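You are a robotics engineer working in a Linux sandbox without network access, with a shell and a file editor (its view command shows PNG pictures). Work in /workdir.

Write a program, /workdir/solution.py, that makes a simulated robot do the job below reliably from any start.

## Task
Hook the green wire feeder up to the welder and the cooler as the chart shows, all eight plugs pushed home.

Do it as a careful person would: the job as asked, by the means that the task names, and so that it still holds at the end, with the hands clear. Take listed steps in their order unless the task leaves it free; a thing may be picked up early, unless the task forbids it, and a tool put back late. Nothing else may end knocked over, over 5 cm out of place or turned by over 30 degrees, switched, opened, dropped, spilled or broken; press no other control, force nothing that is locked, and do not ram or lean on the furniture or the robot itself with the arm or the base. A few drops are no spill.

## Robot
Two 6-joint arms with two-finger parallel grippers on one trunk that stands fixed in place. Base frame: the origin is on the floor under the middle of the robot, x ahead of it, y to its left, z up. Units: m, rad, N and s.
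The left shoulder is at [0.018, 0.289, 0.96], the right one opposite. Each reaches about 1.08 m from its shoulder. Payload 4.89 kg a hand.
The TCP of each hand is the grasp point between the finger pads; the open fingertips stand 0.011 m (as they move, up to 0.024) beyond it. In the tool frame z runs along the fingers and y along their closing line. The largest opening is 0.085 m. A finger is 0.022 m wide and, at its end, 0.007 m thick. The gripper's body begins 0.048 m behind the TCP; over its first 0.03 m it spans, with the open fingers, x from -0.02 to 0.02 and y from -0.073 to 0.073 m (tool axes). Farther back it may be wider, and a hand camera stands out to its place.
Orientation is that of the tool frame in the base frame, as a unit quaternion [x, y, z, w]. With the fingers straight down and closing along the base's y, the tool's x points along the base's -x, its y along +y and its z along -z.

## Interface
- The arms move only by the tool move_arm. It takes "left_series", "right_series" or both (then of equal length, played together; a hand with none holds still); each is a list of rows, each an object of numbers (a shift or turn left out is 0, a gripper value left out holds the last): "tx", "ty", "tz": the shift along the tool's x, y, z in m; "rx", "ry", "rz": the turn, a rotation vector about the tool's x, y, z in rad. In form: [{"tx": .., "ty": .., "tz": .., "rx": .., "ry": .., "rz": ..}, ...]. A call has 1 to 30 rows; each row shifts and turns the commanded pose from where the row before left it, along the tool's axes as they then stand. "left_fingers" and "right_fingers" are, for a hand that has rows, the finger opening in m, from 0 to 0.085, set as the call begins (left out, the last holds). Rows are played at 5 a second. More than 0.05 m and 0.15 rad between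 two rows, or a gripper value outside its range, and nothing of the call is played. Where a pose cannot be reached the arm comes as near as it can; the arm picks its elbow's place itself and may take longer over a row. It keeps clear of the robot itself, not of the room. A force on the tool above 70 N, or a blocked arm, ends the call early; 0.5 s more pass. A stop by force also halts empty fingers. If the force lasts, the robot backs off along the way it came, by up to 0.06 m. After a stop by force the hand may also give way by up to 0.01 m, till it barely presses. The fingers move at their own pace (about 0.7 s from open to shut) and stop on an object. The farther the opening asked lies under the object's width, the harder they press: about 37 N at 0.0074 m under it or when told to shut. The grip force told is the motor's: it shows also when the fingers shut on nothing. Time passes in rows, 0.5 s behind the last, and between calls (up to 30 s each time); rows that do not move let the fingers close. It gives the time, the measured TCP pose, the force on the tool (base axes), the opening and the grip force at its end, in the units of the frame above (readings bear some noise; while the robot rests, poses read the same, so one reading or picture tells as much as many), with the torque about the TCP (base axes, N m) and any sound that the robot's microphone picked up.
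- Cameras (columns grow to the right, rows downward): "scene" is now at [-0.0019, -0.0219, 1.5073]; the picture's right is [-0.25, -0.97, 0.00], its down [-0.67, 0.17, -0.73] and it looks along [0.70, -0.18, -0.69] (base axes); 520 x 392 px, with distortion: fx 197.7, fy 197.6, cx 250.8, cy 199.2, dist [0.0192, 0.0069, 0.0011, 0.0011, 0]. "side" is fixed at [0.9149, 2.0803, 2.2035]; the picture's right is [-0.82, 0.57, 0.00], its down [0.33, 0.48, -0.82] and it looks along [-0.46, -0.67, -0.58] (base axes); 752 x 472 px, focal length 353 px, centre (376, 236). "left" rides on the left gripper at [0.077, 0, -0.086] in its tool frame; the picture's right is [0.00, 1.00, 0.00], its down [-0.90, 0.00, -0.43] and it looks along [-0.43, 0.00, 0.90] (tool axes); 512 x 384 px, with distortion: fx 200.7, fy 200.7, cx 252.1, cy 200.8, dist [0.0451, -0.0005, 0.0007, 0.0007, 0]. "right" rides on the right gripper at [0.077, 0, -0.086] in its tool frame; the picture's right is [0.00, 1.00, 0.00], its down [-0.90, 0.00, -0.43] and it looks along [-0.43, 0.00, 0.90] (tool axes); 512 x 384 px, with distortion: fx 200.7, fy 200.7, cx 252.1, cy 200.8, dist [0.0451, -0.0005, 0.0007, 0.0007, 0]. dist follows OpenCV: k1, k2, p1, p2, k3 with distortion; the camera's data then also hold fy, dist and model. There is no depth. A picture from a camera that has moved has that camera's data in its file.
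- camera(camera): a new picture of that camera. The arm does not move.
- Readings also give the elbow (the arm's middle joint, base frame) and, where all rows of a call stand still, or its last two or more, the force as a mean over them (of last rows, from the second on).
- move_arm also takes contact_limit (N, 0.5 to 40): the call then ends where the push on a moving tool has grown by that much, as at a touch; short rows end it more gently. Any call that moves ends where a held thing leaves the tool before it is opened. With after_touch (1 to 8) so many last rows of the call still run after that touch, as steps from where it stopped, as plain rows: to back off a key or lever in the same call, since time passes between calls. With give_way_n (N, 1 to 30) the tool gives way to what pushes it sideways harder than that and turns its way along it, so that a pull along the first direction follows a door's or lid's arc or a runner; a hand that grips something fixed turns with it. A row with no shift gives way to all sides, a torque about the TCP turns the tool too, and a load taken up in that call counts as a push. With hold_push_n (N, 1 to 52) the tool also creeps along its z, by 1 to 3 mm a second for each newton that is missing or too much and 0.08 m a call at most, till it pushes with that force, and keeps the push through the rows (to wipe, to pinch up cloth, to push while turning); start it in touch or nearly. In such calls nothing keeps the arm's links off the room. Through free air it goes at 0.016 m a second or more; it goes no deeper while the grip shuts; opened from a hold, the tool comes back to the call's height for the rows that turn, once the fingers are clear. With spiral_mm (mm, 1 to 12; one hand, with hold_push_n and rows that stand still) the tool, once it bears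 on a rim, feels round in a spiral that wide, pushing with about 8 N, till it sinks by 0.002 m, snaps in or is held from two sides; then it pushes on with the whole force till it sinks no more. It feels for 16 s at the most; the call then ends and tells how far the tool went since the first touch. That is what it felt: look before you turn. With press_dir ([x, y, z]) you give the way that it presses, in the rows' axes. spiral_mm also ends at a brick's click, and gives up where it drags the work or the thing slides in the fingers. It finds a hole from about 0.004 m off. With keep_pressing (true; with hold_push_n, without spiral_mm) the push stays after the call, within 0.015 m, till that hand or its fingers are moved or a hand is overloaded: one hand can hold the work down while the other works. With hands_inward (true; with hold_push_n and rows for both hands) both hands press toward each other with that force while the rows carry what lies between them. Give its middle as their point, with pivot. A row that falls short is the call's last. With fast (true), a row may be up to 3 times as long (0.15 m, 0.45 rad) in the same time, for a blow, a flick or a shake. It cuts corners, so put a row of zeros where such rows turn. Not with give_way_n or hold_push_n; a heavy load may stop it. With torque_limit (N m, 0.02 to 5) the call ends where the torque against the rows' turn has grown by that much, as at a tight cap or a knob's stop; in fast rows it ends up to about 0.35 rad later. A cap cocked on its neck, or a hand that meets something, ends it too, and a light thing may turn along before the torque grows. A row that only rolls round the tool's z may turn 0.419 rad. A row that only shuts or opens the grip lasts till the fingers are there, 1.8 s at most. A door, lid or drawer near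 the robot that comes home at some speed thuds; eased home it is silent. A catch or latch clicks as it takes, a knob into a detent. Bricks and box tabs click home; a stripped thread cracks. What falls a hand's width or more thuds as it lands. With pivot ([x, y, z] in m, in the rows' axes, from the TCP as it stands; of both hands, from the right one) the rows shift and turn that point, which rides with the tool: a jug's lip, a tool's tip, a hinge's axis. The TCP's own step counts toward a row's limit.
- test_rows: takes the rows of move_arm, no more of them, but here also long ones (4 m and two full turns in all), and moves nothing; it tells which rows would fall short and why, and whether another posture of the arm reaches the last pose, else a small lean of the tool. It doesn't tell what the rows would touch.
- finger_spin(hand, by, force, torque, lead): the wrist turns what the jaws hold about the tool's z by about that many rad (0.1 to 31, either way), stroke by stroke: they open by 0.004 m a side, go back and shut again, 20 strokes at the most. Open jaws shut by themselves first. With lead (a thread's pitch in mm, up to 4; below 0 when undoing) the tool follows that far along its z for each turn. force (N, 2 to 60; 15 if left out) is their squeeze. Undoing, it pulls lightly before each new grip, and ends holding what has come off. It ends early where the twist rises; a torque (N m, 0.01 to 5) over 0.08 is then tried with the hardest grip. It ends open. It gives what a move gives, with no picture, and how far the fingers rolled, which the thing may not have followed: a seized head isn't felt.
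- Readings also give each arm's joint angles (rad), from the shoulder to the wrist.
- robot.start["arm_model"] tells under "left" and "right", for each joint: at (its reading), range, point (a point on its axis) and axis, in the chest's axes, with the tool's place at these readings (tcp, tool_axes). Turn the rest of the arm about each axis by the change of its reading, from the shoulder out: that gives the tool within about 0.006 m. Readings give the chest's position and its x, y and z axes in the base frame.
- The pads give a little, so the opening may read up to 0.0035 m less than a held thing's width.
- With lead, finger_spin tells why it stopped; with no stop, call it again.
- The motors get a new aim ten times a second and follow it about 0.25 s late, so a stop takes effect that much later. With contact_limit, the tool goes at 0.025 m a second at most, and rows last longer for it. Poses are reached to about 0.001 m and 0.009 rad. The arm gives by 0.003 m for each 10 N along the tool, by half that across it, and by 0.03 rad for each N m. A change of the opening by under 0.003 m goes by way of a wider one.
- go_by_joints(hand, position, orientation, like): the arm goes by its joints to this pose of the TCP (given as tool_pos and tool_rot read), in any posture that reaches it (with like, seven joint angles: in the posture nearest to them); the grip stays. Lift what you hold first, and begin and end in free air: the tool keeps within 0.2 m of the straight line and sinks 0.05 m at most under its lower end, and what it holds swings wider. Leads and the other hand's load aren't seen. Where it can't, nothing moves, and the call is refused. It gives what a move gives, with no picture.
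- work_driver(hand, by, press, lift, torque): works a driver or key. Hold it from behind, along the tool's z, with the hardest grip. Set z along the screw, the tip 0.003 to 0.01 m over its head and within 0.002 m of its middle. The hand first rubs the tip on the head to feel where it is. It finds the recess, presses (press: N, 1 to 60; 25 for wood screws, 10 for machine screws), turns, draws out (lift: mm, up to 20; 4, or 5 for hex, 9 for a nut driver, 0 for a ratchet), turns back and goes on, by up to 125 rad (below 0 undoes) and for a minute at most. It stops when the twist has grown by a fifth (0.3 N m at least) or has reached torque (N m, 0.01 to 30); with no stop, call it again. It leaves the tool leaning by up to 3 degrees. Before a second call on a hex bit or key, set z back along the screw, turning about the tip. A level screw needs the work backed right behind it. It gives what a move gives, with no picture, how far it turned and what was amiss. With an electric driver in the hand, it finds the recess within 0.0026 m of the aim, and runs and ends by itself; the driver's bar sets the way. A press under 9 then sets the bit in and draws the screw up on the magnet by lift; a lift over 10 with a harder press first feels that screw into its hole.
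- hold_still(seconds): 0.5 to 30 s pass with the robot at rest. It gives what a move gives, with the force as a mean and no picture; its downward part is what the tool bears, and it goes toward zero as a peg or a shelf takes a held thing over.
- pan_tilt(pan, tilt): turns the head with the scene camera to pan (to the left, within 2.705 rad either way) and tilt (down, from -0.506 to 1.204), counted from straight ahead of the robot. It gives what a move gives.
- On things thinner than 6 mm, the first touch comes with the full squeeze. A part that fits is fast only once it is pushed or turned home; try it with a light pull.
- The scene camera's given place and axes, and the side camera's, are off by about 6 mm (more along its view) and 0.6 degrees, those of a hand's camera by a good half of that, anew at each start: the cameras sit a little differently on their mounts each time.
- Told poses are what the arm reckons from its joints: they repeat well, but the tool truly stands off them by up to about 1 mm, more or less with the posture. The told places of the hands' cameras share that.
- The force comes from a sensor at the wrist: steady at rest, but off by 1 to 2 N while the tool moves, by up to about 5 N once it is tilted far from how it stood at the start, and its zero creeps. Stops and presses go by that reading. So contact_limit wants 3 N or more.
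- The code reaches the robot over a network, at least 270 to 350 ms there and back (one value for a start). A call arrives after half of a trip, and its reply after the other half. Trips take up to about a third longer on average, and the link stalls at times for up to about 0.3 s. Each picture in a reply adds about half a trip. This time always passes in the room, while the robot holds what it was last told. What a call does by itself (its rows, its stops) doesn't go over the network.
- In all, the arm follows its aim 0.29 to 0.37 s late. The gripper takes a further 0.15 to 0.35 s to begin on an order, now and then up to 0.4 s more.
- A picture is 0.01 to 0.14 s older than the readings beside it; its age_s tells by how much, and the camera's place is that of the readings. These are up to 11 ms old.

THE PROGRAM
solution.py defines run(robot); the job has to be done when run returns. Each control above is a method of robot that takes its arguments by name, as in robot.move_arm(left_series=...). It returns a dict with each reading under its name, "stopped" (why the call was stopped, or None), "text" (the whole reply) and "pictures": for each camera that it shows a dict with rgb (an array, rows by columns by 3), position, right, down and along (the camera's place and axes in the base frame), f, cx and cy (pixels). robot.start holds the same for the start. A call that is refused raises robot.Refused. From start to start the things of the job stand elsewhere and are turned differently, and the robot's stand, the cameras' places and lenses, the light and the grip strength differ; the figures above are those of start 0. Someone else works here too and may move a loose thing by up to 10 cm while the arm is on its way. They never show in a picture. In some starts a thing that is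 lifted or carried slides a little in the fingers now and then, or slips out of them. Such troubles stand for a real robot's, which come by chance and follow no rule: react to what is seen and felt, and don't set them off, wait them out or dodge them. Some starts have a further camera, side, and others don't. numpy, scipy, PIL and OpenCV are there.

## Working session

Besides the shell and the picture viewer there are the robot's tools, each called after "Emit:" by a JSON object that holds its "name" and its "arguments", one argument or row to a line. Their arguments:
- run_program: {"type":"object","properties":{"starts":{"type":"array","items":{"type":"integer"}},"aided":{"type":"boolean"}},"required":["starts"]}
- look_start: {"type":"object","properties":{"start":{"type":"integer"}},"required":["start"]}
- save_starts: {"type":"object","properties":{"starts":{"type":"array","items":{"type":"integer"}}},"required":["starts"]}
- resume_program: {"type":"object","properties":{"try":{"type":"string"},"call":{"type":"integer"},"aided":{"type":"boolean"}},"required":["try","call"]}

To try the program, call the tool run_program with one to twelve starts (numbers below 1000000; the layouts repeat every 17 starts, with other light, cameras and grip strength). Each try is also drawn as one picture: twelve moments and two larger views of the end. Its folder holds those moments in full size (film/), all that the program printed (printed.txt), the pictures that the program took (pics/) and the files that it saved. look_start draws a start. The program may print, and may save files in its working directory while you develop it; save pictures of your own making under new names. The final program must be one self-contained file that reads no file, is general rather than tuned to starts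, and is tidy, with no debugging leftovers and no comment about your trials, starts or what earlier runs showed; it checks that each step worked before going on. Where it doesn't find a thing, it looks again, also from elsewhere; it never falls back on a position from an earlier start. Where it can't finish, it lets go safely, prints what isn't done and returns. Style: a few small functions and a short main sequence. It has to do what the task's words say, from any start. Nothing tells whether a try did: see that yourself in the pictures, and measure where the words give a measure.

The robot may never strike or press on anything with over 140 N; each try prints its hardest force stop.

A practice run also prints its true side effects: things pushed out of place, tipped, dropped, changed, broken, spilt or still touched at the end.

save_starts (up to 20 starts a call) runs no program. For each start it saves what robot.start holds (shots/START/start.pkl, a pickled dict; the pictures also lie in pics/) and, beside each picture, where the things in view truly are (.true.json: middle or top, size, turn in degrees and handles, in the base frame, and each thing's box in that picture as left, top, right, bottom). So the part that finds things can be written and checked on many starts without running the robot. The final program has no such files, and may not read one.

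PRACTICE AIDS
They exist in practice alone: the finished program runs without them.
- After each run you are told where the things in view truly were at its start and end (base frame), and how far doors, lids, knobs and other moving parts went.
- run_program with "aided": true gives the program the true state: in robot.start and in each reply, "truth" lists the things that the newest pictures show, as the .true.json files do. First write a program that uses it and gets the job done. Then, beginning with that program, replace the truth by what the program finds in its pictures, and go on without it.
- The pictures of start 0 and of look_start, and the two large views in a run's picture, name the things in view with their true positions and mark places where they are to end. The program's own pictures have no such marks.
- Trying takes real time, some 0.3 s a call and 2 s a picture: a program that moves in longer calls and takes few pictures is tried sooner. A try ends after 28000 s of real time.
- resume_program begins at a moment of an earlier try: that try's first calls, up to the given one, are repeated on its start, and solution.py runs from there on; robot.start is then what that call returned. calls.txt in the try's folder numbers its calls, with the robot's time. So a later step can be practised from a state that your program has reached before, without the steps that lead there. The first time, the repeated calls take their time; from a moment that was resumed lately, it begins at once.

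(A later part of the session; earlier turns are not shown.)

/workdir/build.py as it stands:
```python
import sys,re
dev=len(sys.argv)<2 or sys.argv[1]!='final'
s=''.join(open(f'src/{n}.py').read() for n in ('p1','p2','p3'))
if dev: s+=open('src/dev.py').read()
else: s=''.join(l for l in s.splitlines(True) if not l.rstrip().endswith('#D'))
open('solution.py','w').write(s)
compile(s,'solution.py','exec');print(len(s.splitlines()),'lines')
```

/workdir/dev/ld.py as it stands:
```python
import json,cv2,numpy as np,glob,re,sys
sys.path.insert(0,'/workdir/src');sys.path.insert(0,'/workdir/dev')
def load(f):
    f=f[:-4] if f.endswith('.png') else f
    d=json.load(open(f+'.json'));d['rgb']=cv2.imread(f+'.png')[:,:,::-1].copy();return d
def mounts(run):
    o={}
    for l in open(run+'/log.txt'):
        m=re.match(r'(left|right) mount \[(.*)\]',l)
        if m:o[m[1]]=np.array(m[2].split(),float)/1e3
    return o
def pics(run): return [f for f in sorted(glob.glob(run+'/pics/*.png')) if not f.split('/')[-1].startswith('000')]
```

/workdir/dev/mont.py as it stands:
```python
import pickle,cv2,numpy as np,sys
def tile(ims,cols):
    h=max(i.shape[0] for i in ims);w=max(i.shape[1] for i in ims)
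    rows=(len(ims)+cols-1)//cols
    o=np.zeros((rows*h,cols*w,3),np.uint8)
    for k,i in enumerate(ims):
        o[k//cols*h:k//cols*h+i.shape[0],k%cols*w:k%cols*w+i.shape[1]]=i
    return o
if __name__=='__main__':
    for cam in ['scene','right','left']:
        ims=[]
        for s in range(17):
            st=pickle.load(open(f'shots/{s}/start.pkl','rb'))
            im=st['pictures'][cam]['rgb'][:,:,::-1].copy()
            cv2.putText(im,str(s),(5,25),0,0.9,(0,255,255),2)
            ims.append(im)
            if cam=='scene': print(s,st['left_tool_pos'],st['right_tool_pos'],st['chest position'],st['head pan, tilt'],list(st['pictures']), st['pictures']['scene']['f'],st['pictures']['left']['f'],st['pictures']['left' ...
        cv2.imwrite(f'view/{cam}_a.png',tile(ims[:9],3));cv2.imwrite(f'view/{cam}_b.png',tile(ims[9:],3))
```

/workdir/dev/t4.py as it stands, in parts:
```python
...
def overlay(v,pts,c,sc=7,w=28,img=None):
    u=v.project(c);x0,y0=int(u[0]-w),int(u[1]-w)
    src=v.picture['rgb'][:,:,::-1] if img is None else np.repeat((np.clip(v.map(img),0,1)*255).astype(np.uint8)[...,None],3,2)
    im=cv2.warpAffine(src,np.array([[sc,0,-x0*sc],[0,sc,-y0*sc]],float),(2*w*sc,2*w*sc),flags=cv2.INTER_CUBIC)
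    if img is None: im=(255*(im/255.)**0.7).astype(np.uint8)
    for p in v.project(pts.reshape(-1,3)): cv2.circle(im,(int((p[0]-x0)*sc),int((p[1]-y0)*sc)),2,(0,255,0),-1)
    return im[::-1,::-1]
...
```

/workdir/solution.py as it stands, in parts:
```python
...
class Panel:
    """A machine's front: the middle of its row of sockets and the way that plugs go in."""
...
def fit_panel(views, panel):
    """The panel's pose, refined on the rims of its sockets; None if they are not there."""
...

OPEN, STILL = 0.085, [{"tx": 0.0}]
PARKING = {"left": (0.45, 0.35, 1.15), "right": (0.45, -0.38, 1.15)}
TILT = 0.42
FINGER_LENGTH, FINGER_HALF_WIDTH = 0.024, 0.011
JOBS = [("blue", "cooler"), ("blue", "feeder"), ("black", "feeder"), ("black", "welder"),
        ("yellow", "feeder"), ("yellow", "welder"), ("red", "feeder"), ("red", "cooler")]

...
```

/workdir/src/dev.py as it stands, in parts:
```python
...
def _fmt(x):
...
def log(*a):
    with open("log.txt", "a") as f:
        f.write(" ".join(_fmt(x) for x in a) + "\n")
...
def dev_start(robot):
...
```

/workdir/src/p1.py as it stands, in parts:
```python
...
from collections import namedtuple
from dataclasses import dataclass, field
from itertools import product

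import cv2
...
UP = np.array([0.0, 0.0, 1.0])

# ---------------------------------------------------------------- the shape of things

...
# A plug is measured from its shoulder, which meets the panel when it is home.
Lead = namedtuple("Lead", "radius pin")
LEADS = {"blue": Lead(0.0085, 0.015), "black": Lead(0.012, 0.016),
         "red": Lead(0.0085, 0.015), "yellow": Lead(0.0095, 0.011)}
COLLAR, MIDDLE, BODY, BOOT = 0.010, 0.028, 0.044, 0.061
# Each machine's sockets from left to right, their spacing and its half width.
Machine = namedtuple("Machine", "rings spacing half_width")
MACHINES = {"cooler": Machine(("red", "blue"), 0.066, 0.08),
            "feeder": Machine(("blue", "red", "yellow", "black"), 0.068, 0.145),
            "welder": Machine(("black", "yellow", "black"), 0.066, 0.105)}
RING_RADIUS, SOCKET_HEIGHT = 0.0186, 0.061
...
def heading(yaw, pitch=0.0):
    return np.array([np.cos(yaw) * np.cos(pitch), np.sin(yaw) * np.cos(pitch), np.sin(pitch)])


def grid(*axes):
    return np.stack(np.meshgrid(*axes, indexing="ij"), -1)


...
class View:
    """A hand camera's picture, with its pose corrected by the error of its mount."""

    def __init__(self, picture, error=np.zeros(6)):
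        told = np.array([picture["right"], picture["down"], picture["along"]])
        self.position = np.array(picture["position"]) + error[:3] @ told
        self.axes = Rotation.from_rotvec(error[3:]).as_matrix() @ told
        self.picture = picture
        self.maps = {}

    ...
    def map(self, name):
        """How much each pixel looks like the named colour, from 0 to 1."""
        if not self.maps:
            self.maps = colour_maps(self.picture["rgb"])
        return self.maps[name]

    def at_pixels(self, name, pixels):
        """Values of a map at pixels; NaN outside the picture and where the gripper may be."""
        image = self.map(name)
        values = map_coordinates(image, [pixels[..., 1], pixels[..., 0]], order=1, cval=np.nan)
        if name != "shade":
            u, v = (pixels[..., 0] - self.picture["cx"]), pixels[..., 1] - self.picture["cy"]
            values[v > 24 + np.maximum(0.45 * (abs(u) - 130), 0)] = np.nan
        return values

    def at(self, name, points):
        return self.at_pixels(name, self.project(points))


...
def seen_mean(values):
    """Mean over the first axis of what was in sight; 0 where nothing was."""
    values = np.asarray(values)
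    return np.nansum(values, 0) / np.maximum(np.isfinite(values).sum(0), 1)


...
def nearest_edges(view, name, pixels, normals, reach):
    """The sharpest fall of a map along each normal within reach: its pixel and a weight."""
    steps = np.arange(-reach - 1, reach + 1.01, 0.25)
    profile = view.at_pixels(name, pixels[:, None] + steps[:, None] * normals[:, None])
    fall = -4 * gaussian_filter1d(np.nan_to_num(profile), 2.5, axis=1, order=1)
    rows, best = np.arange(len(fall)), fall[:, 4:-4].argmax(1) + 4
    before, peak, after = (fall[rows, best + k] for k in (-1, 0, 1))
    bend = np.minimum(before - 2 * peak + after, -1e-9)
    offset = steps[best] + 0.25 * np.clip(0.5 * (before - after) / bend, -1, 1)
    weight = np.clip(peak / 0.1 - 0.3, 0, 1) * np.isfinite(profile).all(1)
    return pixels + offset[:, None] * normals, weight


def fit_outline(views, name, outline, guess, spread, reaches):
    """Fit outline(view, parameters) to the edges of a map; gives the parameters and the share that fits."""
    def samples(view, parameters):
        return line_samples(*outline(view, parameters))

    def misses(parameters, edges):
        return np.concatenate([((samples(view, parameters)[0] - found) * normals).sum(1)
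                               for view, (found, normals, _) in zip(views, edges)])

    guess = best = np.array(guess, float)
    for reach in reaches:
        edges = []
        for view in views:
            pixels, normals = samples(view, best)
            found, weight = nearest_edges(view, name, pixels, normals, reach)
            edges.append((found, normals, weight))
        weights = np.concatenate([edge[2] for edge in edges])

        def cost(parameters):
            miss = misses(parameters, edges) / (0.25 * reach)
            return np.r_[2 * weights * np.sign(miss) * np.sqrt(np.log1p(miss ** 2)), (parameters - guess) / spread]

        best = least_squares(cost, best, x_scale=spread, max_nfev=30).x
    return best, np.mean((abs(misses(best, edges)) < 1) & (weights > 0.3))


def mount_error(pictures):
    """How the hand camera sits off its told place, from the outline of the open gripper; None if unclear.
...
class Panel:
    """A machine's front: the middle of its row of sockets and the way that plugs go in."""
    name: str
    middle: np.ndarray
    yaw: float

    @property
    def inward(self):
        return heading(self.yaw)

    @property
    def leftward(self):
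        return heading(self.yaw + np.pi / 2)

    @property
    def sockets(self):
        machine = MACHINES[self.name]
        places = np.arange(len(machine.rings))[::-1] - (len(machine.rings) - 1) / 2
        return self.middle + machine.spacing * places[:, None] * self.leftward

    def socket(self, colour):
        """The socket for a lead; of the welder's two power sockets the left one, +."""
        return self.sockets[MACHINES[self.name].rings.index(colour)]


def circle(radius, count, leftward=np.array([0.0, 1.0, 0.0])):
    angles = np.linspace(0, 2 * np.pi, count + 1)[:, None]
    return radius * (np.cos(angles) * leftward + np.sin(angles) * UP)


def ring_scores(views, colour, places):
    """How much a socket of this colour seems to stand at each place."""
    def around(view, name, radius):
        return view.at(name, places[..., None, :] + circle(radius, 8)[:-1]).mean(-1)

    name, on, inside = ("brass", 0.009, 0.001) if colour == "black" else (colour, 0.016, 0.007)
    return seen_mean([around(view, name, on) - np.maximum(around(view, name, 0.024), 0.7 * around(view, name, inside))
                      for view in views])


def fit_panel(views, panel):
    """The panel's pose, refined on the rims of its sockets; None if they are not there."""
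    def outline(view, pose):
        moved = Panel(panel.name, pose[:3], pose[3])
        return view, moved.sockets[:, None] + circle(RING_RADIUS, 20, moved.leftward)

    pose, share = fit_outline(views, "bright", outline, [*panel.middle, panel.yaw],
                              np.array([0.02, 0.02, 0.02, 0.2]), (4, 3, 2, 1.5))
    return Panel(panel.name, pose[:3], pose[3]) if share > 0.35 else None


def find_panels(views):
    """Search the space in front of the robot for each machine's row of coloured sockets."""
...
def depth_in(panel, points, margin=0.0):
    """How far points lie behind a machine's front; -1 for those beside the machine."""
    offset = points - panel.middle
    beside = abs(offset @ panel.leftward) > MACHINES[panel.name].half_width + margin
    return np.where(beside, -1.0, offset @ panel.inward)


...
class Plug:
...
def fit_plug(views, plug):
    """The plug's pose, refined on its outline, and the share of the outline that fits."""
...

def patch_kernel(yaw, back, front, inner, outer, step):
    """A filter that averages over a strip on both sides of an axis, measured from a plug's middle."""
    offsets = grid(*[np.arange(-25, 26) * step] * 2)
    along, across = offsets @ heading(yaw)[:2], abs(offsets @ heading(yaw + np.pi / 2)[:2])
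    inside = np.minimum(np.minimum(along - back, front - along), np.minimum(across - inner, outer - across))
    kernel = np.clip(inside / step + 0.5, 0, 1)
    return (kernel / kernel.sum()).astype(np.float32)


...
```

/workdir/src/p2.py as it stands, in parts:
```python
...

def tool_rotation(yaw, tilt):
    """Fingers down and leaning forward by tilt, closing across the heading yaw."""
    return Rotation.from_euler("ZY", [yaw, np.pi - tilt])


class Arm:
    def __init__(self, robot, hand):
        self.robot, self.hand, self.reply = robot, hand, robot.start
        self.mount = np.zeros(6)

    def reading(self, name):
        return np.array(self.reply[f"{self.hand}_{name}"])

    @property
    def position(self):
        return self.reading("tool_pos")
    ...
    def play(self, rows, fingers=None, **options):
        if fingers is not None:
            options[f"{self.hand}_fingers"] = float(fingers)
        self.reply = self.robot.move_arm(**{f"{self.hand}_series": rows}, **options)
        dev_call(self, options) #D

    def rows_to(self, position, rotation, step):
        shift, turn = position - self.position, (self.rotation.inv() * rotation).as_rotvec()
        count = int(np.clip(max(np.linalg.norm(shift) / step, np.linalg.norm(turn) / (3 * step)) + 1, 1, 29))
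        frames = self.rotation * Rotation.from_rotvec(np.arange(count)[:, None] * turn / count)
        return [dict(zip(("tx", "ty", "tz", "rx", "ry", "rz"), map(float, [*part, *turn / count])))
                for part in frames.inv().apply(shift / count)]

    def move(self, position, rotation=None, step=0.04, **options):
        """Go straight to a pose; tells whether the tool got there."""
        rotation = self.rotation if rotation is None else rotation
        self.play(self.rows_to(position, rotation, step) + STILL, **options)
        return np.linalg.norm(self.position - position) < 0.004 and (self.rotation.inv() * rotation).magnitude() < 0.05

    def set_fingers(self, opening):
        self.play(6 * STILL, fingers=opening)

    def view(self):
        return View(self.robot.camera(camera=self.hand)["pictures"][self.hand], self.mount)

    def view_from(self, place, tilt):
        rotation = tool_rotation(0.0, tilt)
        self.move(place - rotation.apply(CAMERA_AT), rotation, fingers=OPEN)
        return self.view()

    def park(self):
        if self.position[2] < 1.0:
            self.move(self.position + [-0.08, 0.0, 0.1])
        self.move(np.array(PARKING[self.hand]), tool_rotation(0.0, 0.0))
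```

View /workdir/view/a.png

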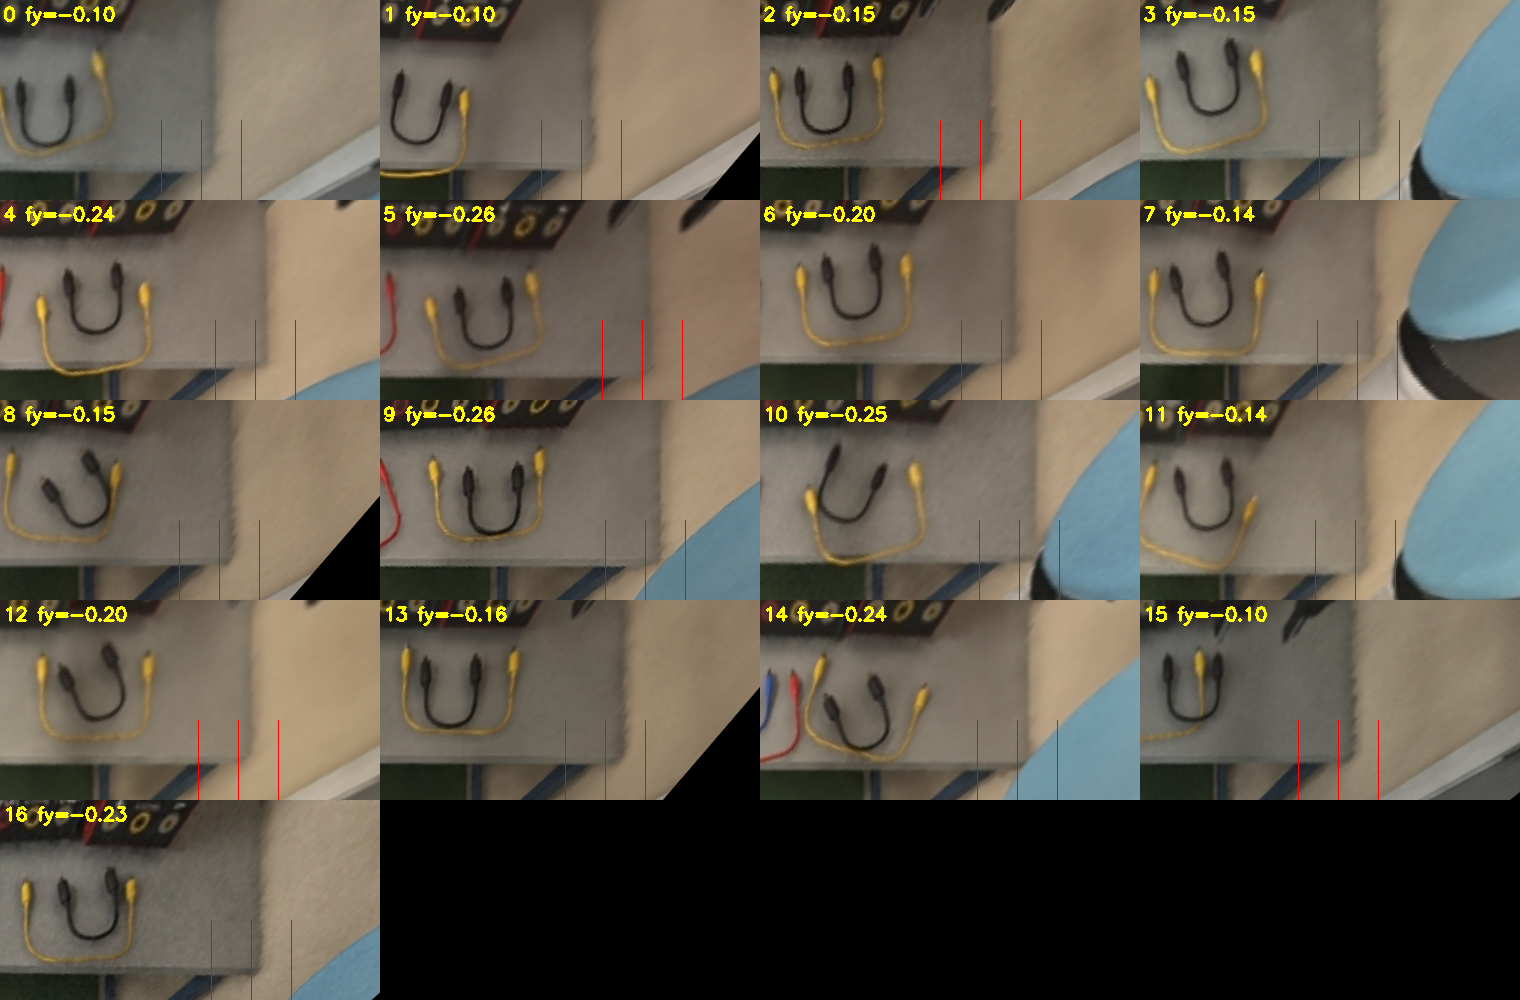

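```bash
cd /workdir; python - <<'E'
s=open('src/p1.py').read()
s=s.replace('''from dataclasses import dataclass, field
''','''from dataclasses import dataclass
from functools import lru_cache
''')
s=s.replace('''Lead = namedtuple("Lead", "radius pin")
LEADS = {"blue": Lead(0.0085, 0.015), "black": Lead(0.012, 0.016),
         "red": Lead(0.0085, 0.015), "yellow": Lead(0.0095, 0.011)}''','''# Each lead runs from the feeder to a machine; the short inner loop of a pair comes first.
Lead = namedtuple("Lead", "machine radius pin loop")
LEADS = {"blue": Lead("cooler", 0.0085, 0.015, 0.11), "red": Lead("cooler", 0.0085, 0.015, 0.19),
         "black": Lead("welder", 0.012, 0.016, 0.11), "yellow": Lead("welder", 0.0095, 0.011, 0.19)}''')
s=s.replace('''Machine = namedtuple("Machine", "rings spacing half_width")
MACHINES = {"cooler": Machine(("red", "blue"), 0.066, 0.08),
            "feeder": Machine(("blue", "red", "yellow", "black"), 0.068, 0.145),''','''Machine = namedtuple("Machine", "rings spacing half_width")
MACHINES = {"cooler": Machine(("red", "blue"), 0.066, 0.08),
            "feeder": Machine(("blue", "red", "yellow", "black"), 0.068, 0.145),''')
s=s.replace('''    def __init__(self, picture, error=np.zeros(6)):''','''    def __init__(self, picture, error=np.zeros(6), fingers_open=True):''')
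s=s.replace('''        self.picture = picture
''','''        self.picture, self.fingers_open = picture, fingers_open
''')
s=s.replace('''            values[v > 24 + np.maximum(0.45 * (abs(u) - 130), 0)] = np.nan''','''            between = (abs(u) < 58) & (v < 140) & self.fingers_open
            values[(v > 17 + np.maximum(0.45 * (abs(u) - 130), 0)) & ~between] = np.nan''')
# fit share over what was in sight
s=s.replace('''    """The sharpest fall of a map along each normal within reach: its pixel and a weight."""''','''    """The sharpest fall of a map along each normal within reach: its pixel, a weight and if it was in sight."""''')
s=s.replace('''    weight = np.clip(peak / 0.1 - 0.3, 0, 1) * np.isfinite(profile).all(1)
    return pixels + offset[:, None] * normals, weight''','''    seen = np.isfinite(profile).all(1)
    return pixels + offset[:, None] * normals, np.clip(peak / 0.1 - 0.3, 0, 1) * seen, seen''')
s=s.replace('''for view, (found, normals, _) in zip(views, edges)])''','''for view, (normals, found, *_) in zip(views, edges)])''')
s=s.replace('''            found, weight = nearest_edges(view, name, pixels, normals, reach)
            edges.append((found, normals, weight))
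        weights = np.concatenate([edge[2] for edge in edges])''','''            edges.append((normals, *nearest_edges(view, name, pixels, normals, reach)))
        weights, seen = (np.concatenate([edge[k] for edge in edges]) for k in (2, 3))''')
s=s.replace('''    return best, np.mean((abs(misses(best, edges)) < 1) & (weights > 0.3))''','''    return best, np.sum((abs(misses(best, edges)) < 1) & (weights > 0.3)) / max(seen.sum(), 0.6 * len(seen))''')
a=s.index('    name, on, inside =');b=s.index('def fit_panel')
s=s[:a]+'''    name, on, inside = ("brass", 0.009, 0.001) if colour == "black" else (colour, 0.016, 0.007)
    return seen_mean([around(view, name, on) - np.maximum(around(view, name, 0.024), 0.7 * around(view, name, inside))
                      - np.maximum(0.6 - around(view, "black", 0.024), 0) for view in views])


'''+s[b:]
a=s.index('def patch_kernel');
s=s[:a]+'''@lru_cache
def plug_kernels(colour, step, turns):
    """For each heading, a filter that answers to a plug's shape seen from above and one for its cable."""
    offsets, radius = grid(*[np.arange(-25, 26) * step] * 2), LEADS[colour].radius
    end = MIDDLE if colour == "black" else MIDDLE - COLLAR

    def strip(yaw, back, front, inner, outer):
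        along, across = offsets @ heading(yaw)[:2], abs(offsets @ heading(yaw + np.pi / 2)[:2])
        inside = np.minimum(np.minimum(along - back, front - along), np.minimum(across - inner, outer - across))
        kernel = np.clip(inside / step + 0.5, 0, 1)
        return (kernel / kernel.sum()).astype(np.float32)

    return [(strip(yaw, -0.016, end - 0.001, 0.5 * radius, radius)
             - 0.6 * strip(yaw, -0.016, end, radius + 0.004, radius + 0.009)
             - 0.6 * strip(yaw, end + 0.003, end + 0.012, 0.4 * radius, radius + 0.001)
             - 0.4 * strip(yaw, -0.036, -0.026, 0.8 * radius, radius + 0.003),
             strip(yaw, -0.05, -0.024, -1, 0.003)) for yaw in np.arange(turns) * 2 * np.pi / turns]


def plug_candidates(views, colour, height, panels):
    """Places and headings, best first, where the bench seen from above shows a plug-shaped patch."""
    step, turns = 0.002, 36
    middle = np.mean([view.position[1] for view in views])
    places = grid(np.arange(0.52, 1.0, step), np.arange(middle - 0.33, middle + 0.33, step), [height])[:, :, 0]
    on_bench = np.all([depth_in(panel, places, 0.02) < -0.004 for panel in panels.values()], 0)
    image = (seen_mean([view.at(colour, places) for view in views]) * on_bench).astype(np.float32)
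    scores = [cv2.filter2D(image, -1, shape) - 0.6 * np.maximum(0.6 - cv2.filter2D(image, -1, cable), 0)
              for shape, cable in plug_kernels(colour, step, turns)]
    score, yaws = np.max(scores, 0), np.argmax(scores, 0) * 2 * np.pi / turns
    for _ in range(4):
        best = np.unravel_index(score.argmax(), score.shape)
        if score[best] > 0.42:
            yaw = (yaws[best] + np.pi) % (2 * np.pi) - np.pi
            yield Plug(colour, places[best] + MIDDLE * heading(yaw), yaw), score[best]
        score[np.linalg.norm(places - places[best], axis=-1) < 0.04] = 0


def find_plugs(views, colour, bench, panels, count):
    """Up to count loose plugs of a lead, on the bench or hanging just above it, from left to right."""
    plugs = []
    for lift in (0.0, 0.015, 0.03):
        for guess, score in plug_candidates(views, colour, bench + LEADS[colour].radius + lift, panels):
            if len(plugs) < count and all(np.linalg.norm(guess.middle - p.middle) > 0.05 for p in plugs):
                plug, share = fit_plug(views, guess)
                if share > 0.3: log(f"   cand lift {lift} score {score:.2f} share {share:.2f}", plug) #D
                if share > 0.5:
                    plugs.append(plug)
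    return sorted(plugs, key=lambda plug: -plug.middle[1])
'''
open('src/p1.py','w').write(s)

s=open('src/p2.py').read()
s='\n\n'+s[s.index('# ------'):]
s=s.replace('''class Arm:''','''class Arm:
    """One arm, moved to poses in the base frame."""
''')
s=s.replace('''    def rows_to(self, position, rotation, step):
        shift, turn = position - self.position, (self.rotation.inv() * rotation).as_rotvec()
        count = int(np.clip(max(np.linalg.norm(shift) / step, np.linalg.norm(turn) / (3 * step)) + 1, 1, 29))
        frames = self.rotation * Rotation.from_rotvec(np.arange(count)[:, None] * turn / count)
        return [dict(zip(("tx", "ty", "tz", "rx", "ry", "rz"), map(float, [*part, *turn / count])))
                for part in frames.inv().apply(shift / count)]

    def move(self, position, rotation=None, step=0.04, **options):
        """Go straight to a pose; tells whether the tool got there."""
        rotation = self.rotation if rotation is None else rotation
        self.play(self.rows_to(position, rotation, step) + STILL, **options)''','''    def rows_to(self, position, rotation, step):
        shift, turn = position - self.position, (self.rotation.inv() * rotation).as_rotvec()
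        count = min(int(max(np.linalg.norm(shift) / step, np.linalg.norm(turn) / max(3 * step, 0.05))) + 1, 29)
        frames = self.rotation * Rotation.from_rotvec(np.arange(count)[:, None] * turn / count)
        return [dict(zip(("tx", "ty", "tz", "rx", "ry", "rz"), map(float, [*part, *turn / count])))
                for part in frames.inv().apply(shift / count)]

    def move(self, position, rotation=None, step=0.04, **options):
        """Go straight to a pose; tells whether the tool got there."""
        rotation = self.rotation if rotation is None else rotation
        self.play(self.rows_to(position, rotation, step) + STILL, **options)''')
s=s.replace('''    def set_fingers(self, opening):
        self.play(6 * STILL, fingers=opening)

    def view(self):
        return View(self.robot.camera(camera=self.hand)["pictures"][self.hand], self.mount)
''','''    def shift(self, offset, **options):
        return self.move(self.position + offset, **options)

    def set_fingers(self, opening):
        self.play(4 * STILL, fingers=opening)

    def view(self):
        picture = self.robot.camera(camera=self.hand)["pictures"][self.hand]
        return View(picture, self.mount, self.reading("finger_gap") > OPEN - 0.003)
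''')
s=s.replace('''def tool_rotation(yaw, tilt):''','''OPEN, STILL = 0.085, [{"tx": 0.0}]
PARKING = {"left": (0.45, 0.35, 1.15), "right": (0.45, -0.38, 1.15)}
STIFFNESS = 3600


def tool_rotation(yaw, tilt):''')
open('src/p2.py','w').write(s)
E
cat > src/p3.py <<'E'


class Shop:
    """The two arms and what they have seen and done so far."""

    def __init__(self, robot):
        self.arms = {hand: Arm(robot, hand) for hand in PARKING}
        self.busy = None
        self.panels, self.loose, self.home = {}, {}, set()

    @property
    def bench(self):
        return np.median([panel.middle[2] for panel in self.panels.values()]) - SOCKET_HEIGHT

    def arm_for(self, side):
        """The arm that works at this y; the other one is parked first."""
        if self.busy is None or (side < -0.08 if self.busy.hand == "left" else side > 0.05):
            if self.busy:
                self.busy.park()
            self.busy = self.arms["left" if side > -0.02 else "right"]
        return self.busy

    def open_ends(self, colour):
        return [machine for machine in ("feeder", LEADS[colour].machine) if (colour, machine) not in self.home]

    def seat(self, colour, machine):
        """A plug as it sits when it is home."""
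        return Plug(colour, self.panels[machine].socket(colour), self.panels[machine].yaw)

    def loop(self, colour):
        """The curve along which a lead hangs when both of its plugs are home."""
        first, last = (self.seat(colour, machine) for machine in ("feeder", LEADS[colour].machine))
        far = BOOT + LEADS[colour].loop
        knots = np.array([first.behind(BOOT), first.behind(far), last.behind(far), last.behind(BOOT)])
        t = np.linspace(0, 1, 60)[:, None]
        curve = np.hstack([(1 - t) ** 3, 3 * t * (1 - t) ** 2, 3 * t ** 2 * (1 - t), t ** 3]) @ knots
        return np.vstack([first.shoulder, curve, last.shoulder])


# ---------------------------------------------------------------- looking

def survey(shop):
    """Find how the hand cameras sit and where the machines stand."""
    views = []
    for side in (0.08, -0.33):
        arm = shop.arm_for(side)
        pictures = [arm.robot.start["pictures"][arm.hand], arm.view_from([0.60, side, 0.96], -0.35).picture,
                    arm.view_from([0.58, side, 1.02], 0.52).picture]
        error = mount_error(pictures)
        log(arm.hand, "mount", None if error is None else error * 1e3) #D
        if error is not None:
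            arm.mount = error
        views.append(View(pictures[-1], arm.mount))
    shop.panels = find_panels(views)
    log(shop.panels) #D


def look(shop, side, back=0.0):
    """Two views of the bench around this y, and the loose plugs in them."""
    arm = shop.arm_for(side)
    front = min(panel.sockets[:, 0].min() for panel in shop.panels.values()) - back
    places = [[front - 0.245, side + 0.07, shop.bench + 0.26], [front - 0.205, side - 0.07, shop.bench + 0.26]]
    views = [arm.view_from(place, 0.26) for place in sorted(places, key=lambda p: abs(p[1] - arm.position[1]))]
    shop.loose = {colour: find_plugs(views, colour, shop.bench, shop.panels, len(shop.open_ends(colour)))
                  for colour in LEADS if shop.open_ends(colour)}
    return views


def obstacles(shop, views, plug):
    """Points on whatever lies or hangs around a plug, and how little each of them gives way."""
    frame = Rotation.from_euler("z", plug.yaw)
    local = grid(np.arange(-0.09, 0.03, 0.003), np.arange(-0.072, 0.073, 0.003), np.arange(0.004, 0.085, 0.003))
    points = frame.apply(local.reshape(-1, 3)) + [*plug.middle[:2], shop.bench]
    offsets = frame.inv().apply(points - plug.middle)
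    itself = (abs(offsets[:, 1]) < LEADS[plug.colour].radius + 0.004) & (offsets[:, 2] < 0.035)
    taken = np.zeros(len(points), bool)
    for colour in ("blue", "red", "yellow"):
        values = np.array([view.at(colour, points) for view in views])
        taken |= (np.sum(values > 0.6, 0) >= 2) & ~np.any(values < 0.6, 0) & ~(itself & (colour == plug.colour))
    soft = [points[taken]] + [other.surface() for other in shop.loose.get("black", [])
                              if np.linalg.norm(other.middle - plug.middle) > 0.02]
    if not shop.open_ends("black"):
        soft += [shop.loop("black") + offset for offset in 0.005 * np.r_[np.eye(3), -np.eye(3)]]
    hard = [np.empty((0, 3))] + [shop.seat(*end).surface() for end in shop.home]
    return np.vstack(soft), np.vstack(hard)


# ---------------------------------------------------------------- gripping

FINGER_LENGTH, FINGER_HALF_WIDTH, WRIST = 0.024, 0.011, 0.24
WALL = 0.46


@dataclass
class Grip:
    """A way to take a plug: the tool's pose and opening, and how the plug then sits in the fingers."""
    position: np.ndarray
    rotation: Rotation
    opening: float
    lean: float
    shoulder: np.ndarray

    def pose(self, plug):
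        """The tool's pose that holds the plug like this one."""
        rotation = tool_rotation(plug.yaw, self.lean + plug.pitch)
        return plug.shoulder - rotation.apply(self.shoulder), rotation

    def backed_off(self, distance):
        return self.position - self.rotation.apply(distance * UP), self.rotation

    def section(self, rise):
        """Half thickness and half width of the gripper so far behind its fingertips."""
        finger = self.opening / 2 + np.array([0.007, 0.012, 0.022, 0.035])
        return (np.interp(rise, [0.035, 0.04, 0.095, 0.1], [FINGER_HALF_WIDTH, 0.02, 0.02, 0.04]),
                np.interp(rise, [0, 0.02, 0.04, 0.05, 0.085, 0.1, 0.11], [*finger, 0.068, 0.068, 0.04]))

    def overlap(self, points):
        """How deep points lie in the gripper's way, and whether they would end up at or between the pads."""
        x, y, z = abs(self.rotation.inv().apply(points - self.backed_off(-FINGER_LENGTH)[0])).T
        rise = (self.backed_off(-FINGER_LENGTH)[0] - points) @ self.rotation.apply(UP)
        thickness, width = self.section(rise)
        return np.clip(np.min([thickness - x, width - y, rise], 0) + 0.002, 0, 0.004), y < self.opening / 2 + 0.008

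    def corners(self):
        rise = np.array([0, 0.04, 0.05, 0.085, 0.095, 0.11, 0.14, 0.17, 0.2])
        thickness, width = self.section(rise)
        shape = [(1, 0), (1, 1), (1, -1)]
        rounded = np.where(rise > 0.1, 0.71, 1.0)
        local = [np.c_[-thickness * rounded ** abs(y), y * width * rounded, FINGER_LENGTH - rise] for _, y in shape]
        return self.position + self.rotation.apply(np.vstack(local))


def make_grip(plug, bench, tilt=0.42, along=0.0, twist=0.0, left=0.01, right=0.01):
    """The grip at a tilt, so far ahead of the plug's middle, with this room on either side of it."""
    rotation, lean = tool_rotation(plug.yaw + twist, tilt), tilt - plug.pitch
    point = plug.middle + along * plug.axis
    lowest = FINGER_LENGTH * np.cos(tilt) + FINGER_HALF_WIDTH * abs(np.sin(tilt)) + 0.0015
    depth = max((bench + lowest - point[2]) / np.cos(tilt), 0.013)
    return Grip(point + rotation.apply([0, (left - right) / 2, -depth]), rotation,
                2 * LEADS[plug.colour].radius + left + right, lean,
                depth * UP + (MIDDLE - along) * np.array([-np.cos(lean), 0.0, np.sin(lean)]))


def grip_risk(shop, grip, soft, hard):
    """How much a grip would run into leads, plugs that are home, the machines or the wall."""
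    depth, pinched = grip.overlap(soft)
    risk = 25 * np.sum(depth * np.where(pinched, 1.0, 0.1)) + 100 * grip.overlap(hard)[0].sum()
    risk += 1000 * max(0, 0.007 + max(depth_in(p, grip.corners(), 0.01).max() for p in shop.panels.values()))
    return risk + 200 * max(0, shop.panels["feeder"].middle[1] - WALL - grip.backed_off(WRIST)[0][1])


def best_grip(shop, plug, soft, hard):
    """Of the grips near the plain one, that with the least risk, and this risk."""
    choices = []
    for lean, along, twist, left, right in product((0.42, 0.34, 0.52, 0.62, 0.72), (0.0, -0.008, 0.006),
                                                   (0.0, 0.22, -0.22), *[(0.01, 0.004)] * 2):
        if not twist or left + right > 0.01:
            grip = make_grip(plug, shop.bench, lean + plug.pitch, along, twist, left, right)
            risk = grip_risk(shop, grip, soft, hard)
            fuss = 3 * abs(lean - 0.42) + 50 * abs(along) + 3 * abs(twist) + 50 * (0.02 - left - right)
            choices.append((risk + fuss, risk, grip, (lean, along, twist, left, right)))
    _, risk, grip, how = min(choices, key=lambda choice: choice[0])
    log(f"  grip {how} risk {risk:.1f} plain {choices[0][1]:.1f} soft {len(soft)}") #D
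    return grip, risk


def settled(plug, bench):
    """The plug lying flat on the bench, if it nearly does."""
    height = bench + LEADS[plug.colour].radius
    if plug.middle[2] > height + 0.004:
        return plug
    return Plug(plug.colour, np.r_[plug.shoulder[:2], height], plug.yaw)


def holds(arm, colour):
    return abs(arm.reading("finger_gap") + 0.0003 - 2 * LEADS[colour].radius) < 0.003


def let_go(arm, opening):
    arm.set_fingers(opening)
    arm.shift(arm.rotation.apply(-0.03 * UP) + (0.865 - min(arm.position[2], 0.84)) * UP, step=0.02)


def pick(shop, arm, views, plug):
    """Look at a plug from close by and take it; gives the grip and the plug as it lay, or None."""
    plug = settled(plug, shop.bench)
    grip, _ = best_grip(shop, plug, *obstacles(shop, views, plug))
    if not arm.move(*grip.backed_off(0.09), fingers=grip.opening):
        return None
    close = arm.view()
    plug, share = fit_plug(views + [close], plug)
    alone = fit_plug([close], plug)[1]
    log(f"  refit {share:.2f} {alone:.2f}", plug) #D
    if alone < 0.35:
        return None
    plug = settled(plug, shop.bench)
    grip, _ = best_grip(shop, plug, *obstacles(shop, views + [close], plug))
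    arm.move(*grip.backed_off(0.07), fingers=grip.opening)
    if arm.move(grip.position, grip.rotation, step=0.005, contact_limit=7):
        arm.set_fingers(0.0)
        log("  gap", arm.reading("finger_gap")) #D
        if holds(arm, plug.colour):
            return grip, plug
        arm.set_fingers(grip.opening)
    arm.move(*grip.backed_off(0.09), step=0.02)
    return None


def carry(arm, grip, plug, goal, height):
    """Lift the plug to a height, take it over its goal and tell whether it is still in the fingers."""
    start = np.r_[plug.shoulder[:2] - 0.025 * heading(plug.yaw)[:2], height]
    for shoulder, yaw in ((start, plug.yaw), (np.r_[goal.shoulder[:2], height], goal.yaw)):
        if not (arm.move(*grip.pose(Plug(plug.colour, shoulder, yaw)), step=0.015) and holds(arm, plug.colour)):
            return False
    return True


def lay_down(arm, grip, goal):
    if holds(arm, goal.colour):
        position, rotation = grip.pose(goal)
        arm.move(np.r_[position[:2], max(arm.position[2], position[2])], rotation, step=0.015)
        arm.move(position + 0.001 * UP, rotation, step=0.005, contact_limit=6)
    let_go(arm, grip.opening)


# ---------------------------------------------------------------- the job

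def press(arm, inward, force, **options):
    """Push along the socket and ease off again; tells whether the plug was heard to snap in."""
    arm.play(8 * STILL, hold_push_n=force, press_dir=arm.rotation.inv().apply(inward).tolist(), **options)
    snapped = "snap" in arm.reply["text"]
    log("  press", force, options, snapped, arm.reading("contact_force")) #D
    arm.shift(inward * (arm.reading("contact_force") @ inward) / STIFFNESS)
    return snapped


def holds_fast(arm, inward):
    """Try the plug with a light pull."""
    seat = arm.position
    arm.shift(-0.002 * inward)
    pull, gave = arm.reading("contact_force") @ inward, (seat - arm.position) @ inward
    log(f"  pull {pull:.1f} gave {gave * 1e3:.1f}") #D
    arm.shift(0.002 * inward)
    return gave < 0.0014


def push_home(arm, grip, seat):
    """From above its socket, bring the held plug home; tells whether it is."""
    pin, inward = LEADS[seat.colour].pin, seat.axis
    position, rotation = grip.pose(seat)
    if not arm.move(position - (pin + 0.012) * inward, rotation, step=0.008):
        return False
    arm.view() #D
    arm.move(position, rotation, step=0.002, contact_limit=5)
    log("  touch", (arm.position - position) * 1e3) #D
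    on_rim = (position - arm.position) @ inward > pin - 0.003
    snapped = "snap" in arm.reply["text"] or on_rim and press(arm, inward, 25, spiral_mm=6)
    for force in (28, 40):
        if not snapped and (position - arm.position) @ inward < pin - 0.002:
            snapped = press(arm, inward, force)
    log("  end", (arm.position - position) * 1e3) #D
    if snapped and holds_fast(arm, inward):
        return True
    arm.shift(-(pin + 0.012) * inward, step=0.003, contact_limit=25)
    return False


def plug_in(shop, views, plug, machine):
    seat = shop.seat(plug.colour, machine)
    arm = shop.arm_for((plug.middle[1] + seat.middle[1]) / 2)
    taken = pick(shop, arm, views, plug)
    if taken:
        grip, plug = taken
        before = Plug(plug.colour, seat.behind(LEADS[plug.colour].pin + 0.012), seat.yaw)
        if carry(arm, grip, plug, before, seat.shoulder[2] + 0.025) and push_home(arm, grip, seat):
            shop.home.add((plug.colour, machine))
            let_go(arm, grip.opening + 0.008)
        else:
            lay_down(arm, grip, plug)


def nearest_end(shop, plug):
    return min(shop.open_ends(plug.colour), key=lambda m: abs(shop.seat(plug.colour, m).middle[1] - plug.middle[1]))


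def under_loop(shop, colour, plug):
    """How far a plug's grip lies inside the loop of a lead (negative: outside)."""
    outline = (1000 * shop.loop(colour)[:, :2]).astype(np.float32)
    return cv2.pointPolygonTest(outline, tuple(1000 * plug.behind(MIDDLE + 0.015)[:2]), True) / 1000


def make_room(shop, views, colour):
    """Move aside a loose plug over which this lead would hang; tells whether one was in the way."""
    for plug in (plug for other, plugs in shop.loose.items() if other != colour for plug in plugs):
        if under_loop(shop, colour, plug) > -0.036:
            seat = shop.seat(plug.colour, nearest_end(shop, plug))
            goal = settled(Plug(plug.colour, seat.behind(max((seat.shoulder - plug.shoulder) @ seat.axis, 0.05))
                                - SOCKET_HEIGHT * UP, seat.yaw), shop.bench)
            others = [p for plugs in shop.loose.values() for p in plugs if p is not plug]
            log("  in the way", plug, f"{under_loop(shop, colour, plug):.3f}", "goal", goal) #D
            if all(np.linalg.norm(p.middle - goal.middle) > 0.04 for p in others):
                arm = shop.arm_for((plug.middle[1] + goal.middle[1]) / 2)
                taken = pick(shop, arm, views, plug)
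                if taken:
                    carry(arm, *taken, goal, shop.bench + 0.045)
                    lay_down(arm, taken[0], goal)
                return True
    return False


def connect(shop, colour):
    """Work on a lead until both of its plugs are home or the attempts are used up."""
    for attempt in range(7):
        ends = shop.open_ends(colour)
        if not ends:
            return
        log("JOB", colour, ends, attempt, shop.busy.reply["clock"]) #D
        sides = [shop.seat(colour, machine).middle[1] for machine in ends]
        views = look(shop, 0.7 * sides[0] + 0.3 * sides[-1])
        if len(ends) == 2 and attempt < 3 and make_room(shop, views, colour):
            continue
        plugs = shop.loose[colour]
        if len(plugs) == 2:
            plug_in(shop, views, plugs[0 if sides[0] > sides[1] else 1], ends[0])
        elif plugs:
            plug_in(shop, views, plugs[0], nearest_end(shop, plugs[0]))


def run(robot):
    dev_start(robot) #D
    shop = Shop(robot)
    survey(shop)
    for colour in LEADS:
        connect(shop, colour)
    shop.busy.view_from([0.62, shop.panels["feeder"].middle[1], 1.02], 0.3) #D
    shop.busy.park()
    print("left:", [(colour, end) for colour in LEADS for end in shop.open_ends(colour)])
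E
python - <<'E'
s=open('/workdir/src/p1.py').read()
s=s.replace('''    @property
    def middle(self):
        return self.shoulder - MIDDLE * self.axis
''','''    @property
    def middle(self):
        return self.behind(MIDDLE)

    def behind(self, distance):
        return self.shoulder - distance * self.axis

    def surface(self):
        """Points on the plug's body and boot."""
        back = np.arange(0.0, BOOT + 0.02, 0.003)[:, None, None]
        radius = np.where(back < BODY + 0.005, LEADS[self.colour].radius, 0.005)
        return (self.behind(back) + radius * circle(1.0, 8, heading(self.yaw + np.pi / 2))[1:]).reshape(-1, 3)
''')
open('/workdir/src/p1.py','w').write(s)
s=open('/workdir/src/p2.py').read()
s=s.replace("self.move(place - rotation.apply","self.move(np.array(place) - rotation.apply")
open('/workdir/src/p2.py','w').write(s)
E
python build.py; cat > dev/t7.py <<'E'
from ld import *
import time,solution as S
from solution import *
S.log=lambda *a:print(*[S._fmt(x) for x in a])
run='runs/007_start0';M=mounts(run)
V=[View(load(run+'/pics/005_left'),M['left']),View(load(run+'/pics/013_right'),M['right'])]
t=time.time();P=find_panels(V);S.log(P,time.time()-t)
class R: start={}
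shop=Shop(R);shop.panels=P;shop.home={('blue','cooler')}
vs=[View(load(run+'/pics/'+n),M['right']) for n in ('052_right','055_right')]
t=time.time();shop.loose={c:find_plugs(vs,c,shop.bench,P,len(shop.open_ends(c))) for c in LEADS};print(time.time()-t)
for c in shop.loose:
  for p in shop.loose[c]:
    t=time.time();p=settled(p,shop.bench);S.log(p,under_loop(shop,'black',p));best_grip(shop,p,*obstacles(shop,vs,p));print(time.time()-t)
E
cd /workdir; PYTHONPATH=. python dev/t7.py
```

```text
829 linesTraceback (most recent call last):
  File "/workdir/dev/t7.py", line 1, in <module>
    from ld import *
  File "/workdir/dev/ld.py", line 1, in <module>
    import json,cv2,numpy as np,glob,re,sys
ModuleNotFoundError: No module named 'cv2'
```

```bash
cd /workdir; sed -i "s#sys.path.insert(0,'/workdir/src')#sys.path.insert(0,'/workdir');sys.path.insert(0,'/workdir/src')#" dev/ld.py; python dev/t7.py
```

```text
cooler[0.9175 0.1499 0.8014 yaw 0.8] feeder[0.8934 -0.1044 0.8013 yaw -0.9] 4.577416896820068
   cand lift 0.0 score 0.54 share 1.00 blue[0.8665 -0.0240 0.7569 yaw -14 pitch -20]
   cand lift 0.0 score 0.90 share 1.00 red[0.7522 0.1964 0.7481 yaw 13 pitch 0]
   cand lift 0.0 score 0.89 share 1.00 red[0.8057 -0.0483 0.7485 yaw 12 pitch -1]
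   cand lift 0.0 score 0.68 share 0.93 black[0.7593 -0.2461 0.7534 yaw 9 pitch 6]
   cand lift 0.0 score 0.44 share 0.51 black[0.9939 0.3083 0.7536 yaw 58 pitch -4]
   cand lift 0.0 score 0.88 share 0.83 yellow[0.7587 -0.1880 0.7505 yaw 18 pitch 1]
5.5585243701934814Traceback (most recent call last):
  File "/workdir/dev/t7.py", line 14, in <module>
    t=time.time();p=settled(p,shop.bench);S.log(p,under_loop(shop,'black',p));best_grip(shop,p,*obstacles(shop,vs,p));print(time.time()-t)
                                                  ~~~~~~~~~~^^^^^^^^^^^^^^^^
  File "/workdir/solution.py", line 740, in under_loop
    outline = (1000 * shop.loop(colour)[:, :2]).astype(np.float32)
                      ~~~~~~~~~^^^^^^^^
  File "/workdir/solution.py", line 484, in loop
    first, last = (self.seat(colour, machine) for machine in ("feeder", LEADS[colour].machine))
    ^^^^^^^^^^^
  File "/workdir/solution.py", line 484, in <genexpr>
    first, last = (self.seat(colour, machine) for machine in ("feeder", LEADS[colour].machine))
                   ~~~~~~~~~^^^^^^^^^^^^^^^^^
  File "/workdir/solution.py", line 480, in seat
    return Plug(colour, self.panels[machine].socket(colour), self.panels[machine].yaw)
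                        ~~~~~~~~~~~^^^^^^^^^
KeyError: 'welder'
```

```bash
cd /workdir; cat > dev/t10.py <<'E'
from ld import *
from solution import *
from t4 import overlay
from mont import tile
run='runs/007_start0';M=mounts(run)
V=[View(load(run+'/pics/005_left'),M['left']),View(load(run+'/pics/013_right'),M['right'])]
p=fit_panel(V,Panel('welder',np.array([0.92,-0.387,0.801]),-0.12));print(p)
for v in V:
  for c,s in zip(MACHINES['welder'].rings,p.sockets):
    print(c,[(n,[int(100*np.nan_to_num(v.at(n,s+circle(r,8)[:-1]).mean(),nan=-1)) for r in (0.001,.007,.009,.016,.024)]) for n in ('brass','yellow','black','bright')])
ims=[overlay(v,p.sockets,p.middle,4,60,m) for v in V for m in (None,'brass','black')]
cv2.imwrite('view/a.png',tile(ims,3))
E
python dev/t10.py
```

```text
Panel(name='welder', middle=array([ 0.9, -0.4,  0.8]), yaw=np.float64(-0.10296612460522686))
black [('brass', [99, 87, 72, 18, 0]), ('yellow', [45, 40, 33, 6, 0]), ('black', [0, 0, 0, 24, 74]), ('bright', [86, 89, 94, 83, 56])]
yellow [('brass', [35, 53, 56, -100, -100]), ('yellow', [11, 42, 48, -100, -100]), ('black', [64, 43, 41, -100, -100]), ('bright', [48, 78, 92, -100, -100])]
black [('brass', [-100, -100, -100, -100, -100]), ('yellow', [-100, -100, -100, -100, -100]), ('black', [-100, -100, -100, -100, -100]), ('bright', [-100, -100, -100, -100, -100])]
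black [('brass', [79, 99, 97, 0, 0]), ('yellow', [32, 46, 47, 0, 0]), ('black', [16, 0, 0, 4, 86]), ('bright', [26, 105, 107, 92, 48])]
yellow [('brass', [0, 10, 77, 100, 7]), ('yellow', [0, 2, 50, 92, 2]), ('black', [100, 33, 10, 0, 88]), ('bright', [23, 56, 54, 156, 34])]
black [('brass', [75, 99, 99, 1, -100]), ('yellow', [29, 47, 51, 0, -100]), ('black', [24, 0, 0, 1, -100]), ('bright', [25, 94, 99, 90, -100])]
```

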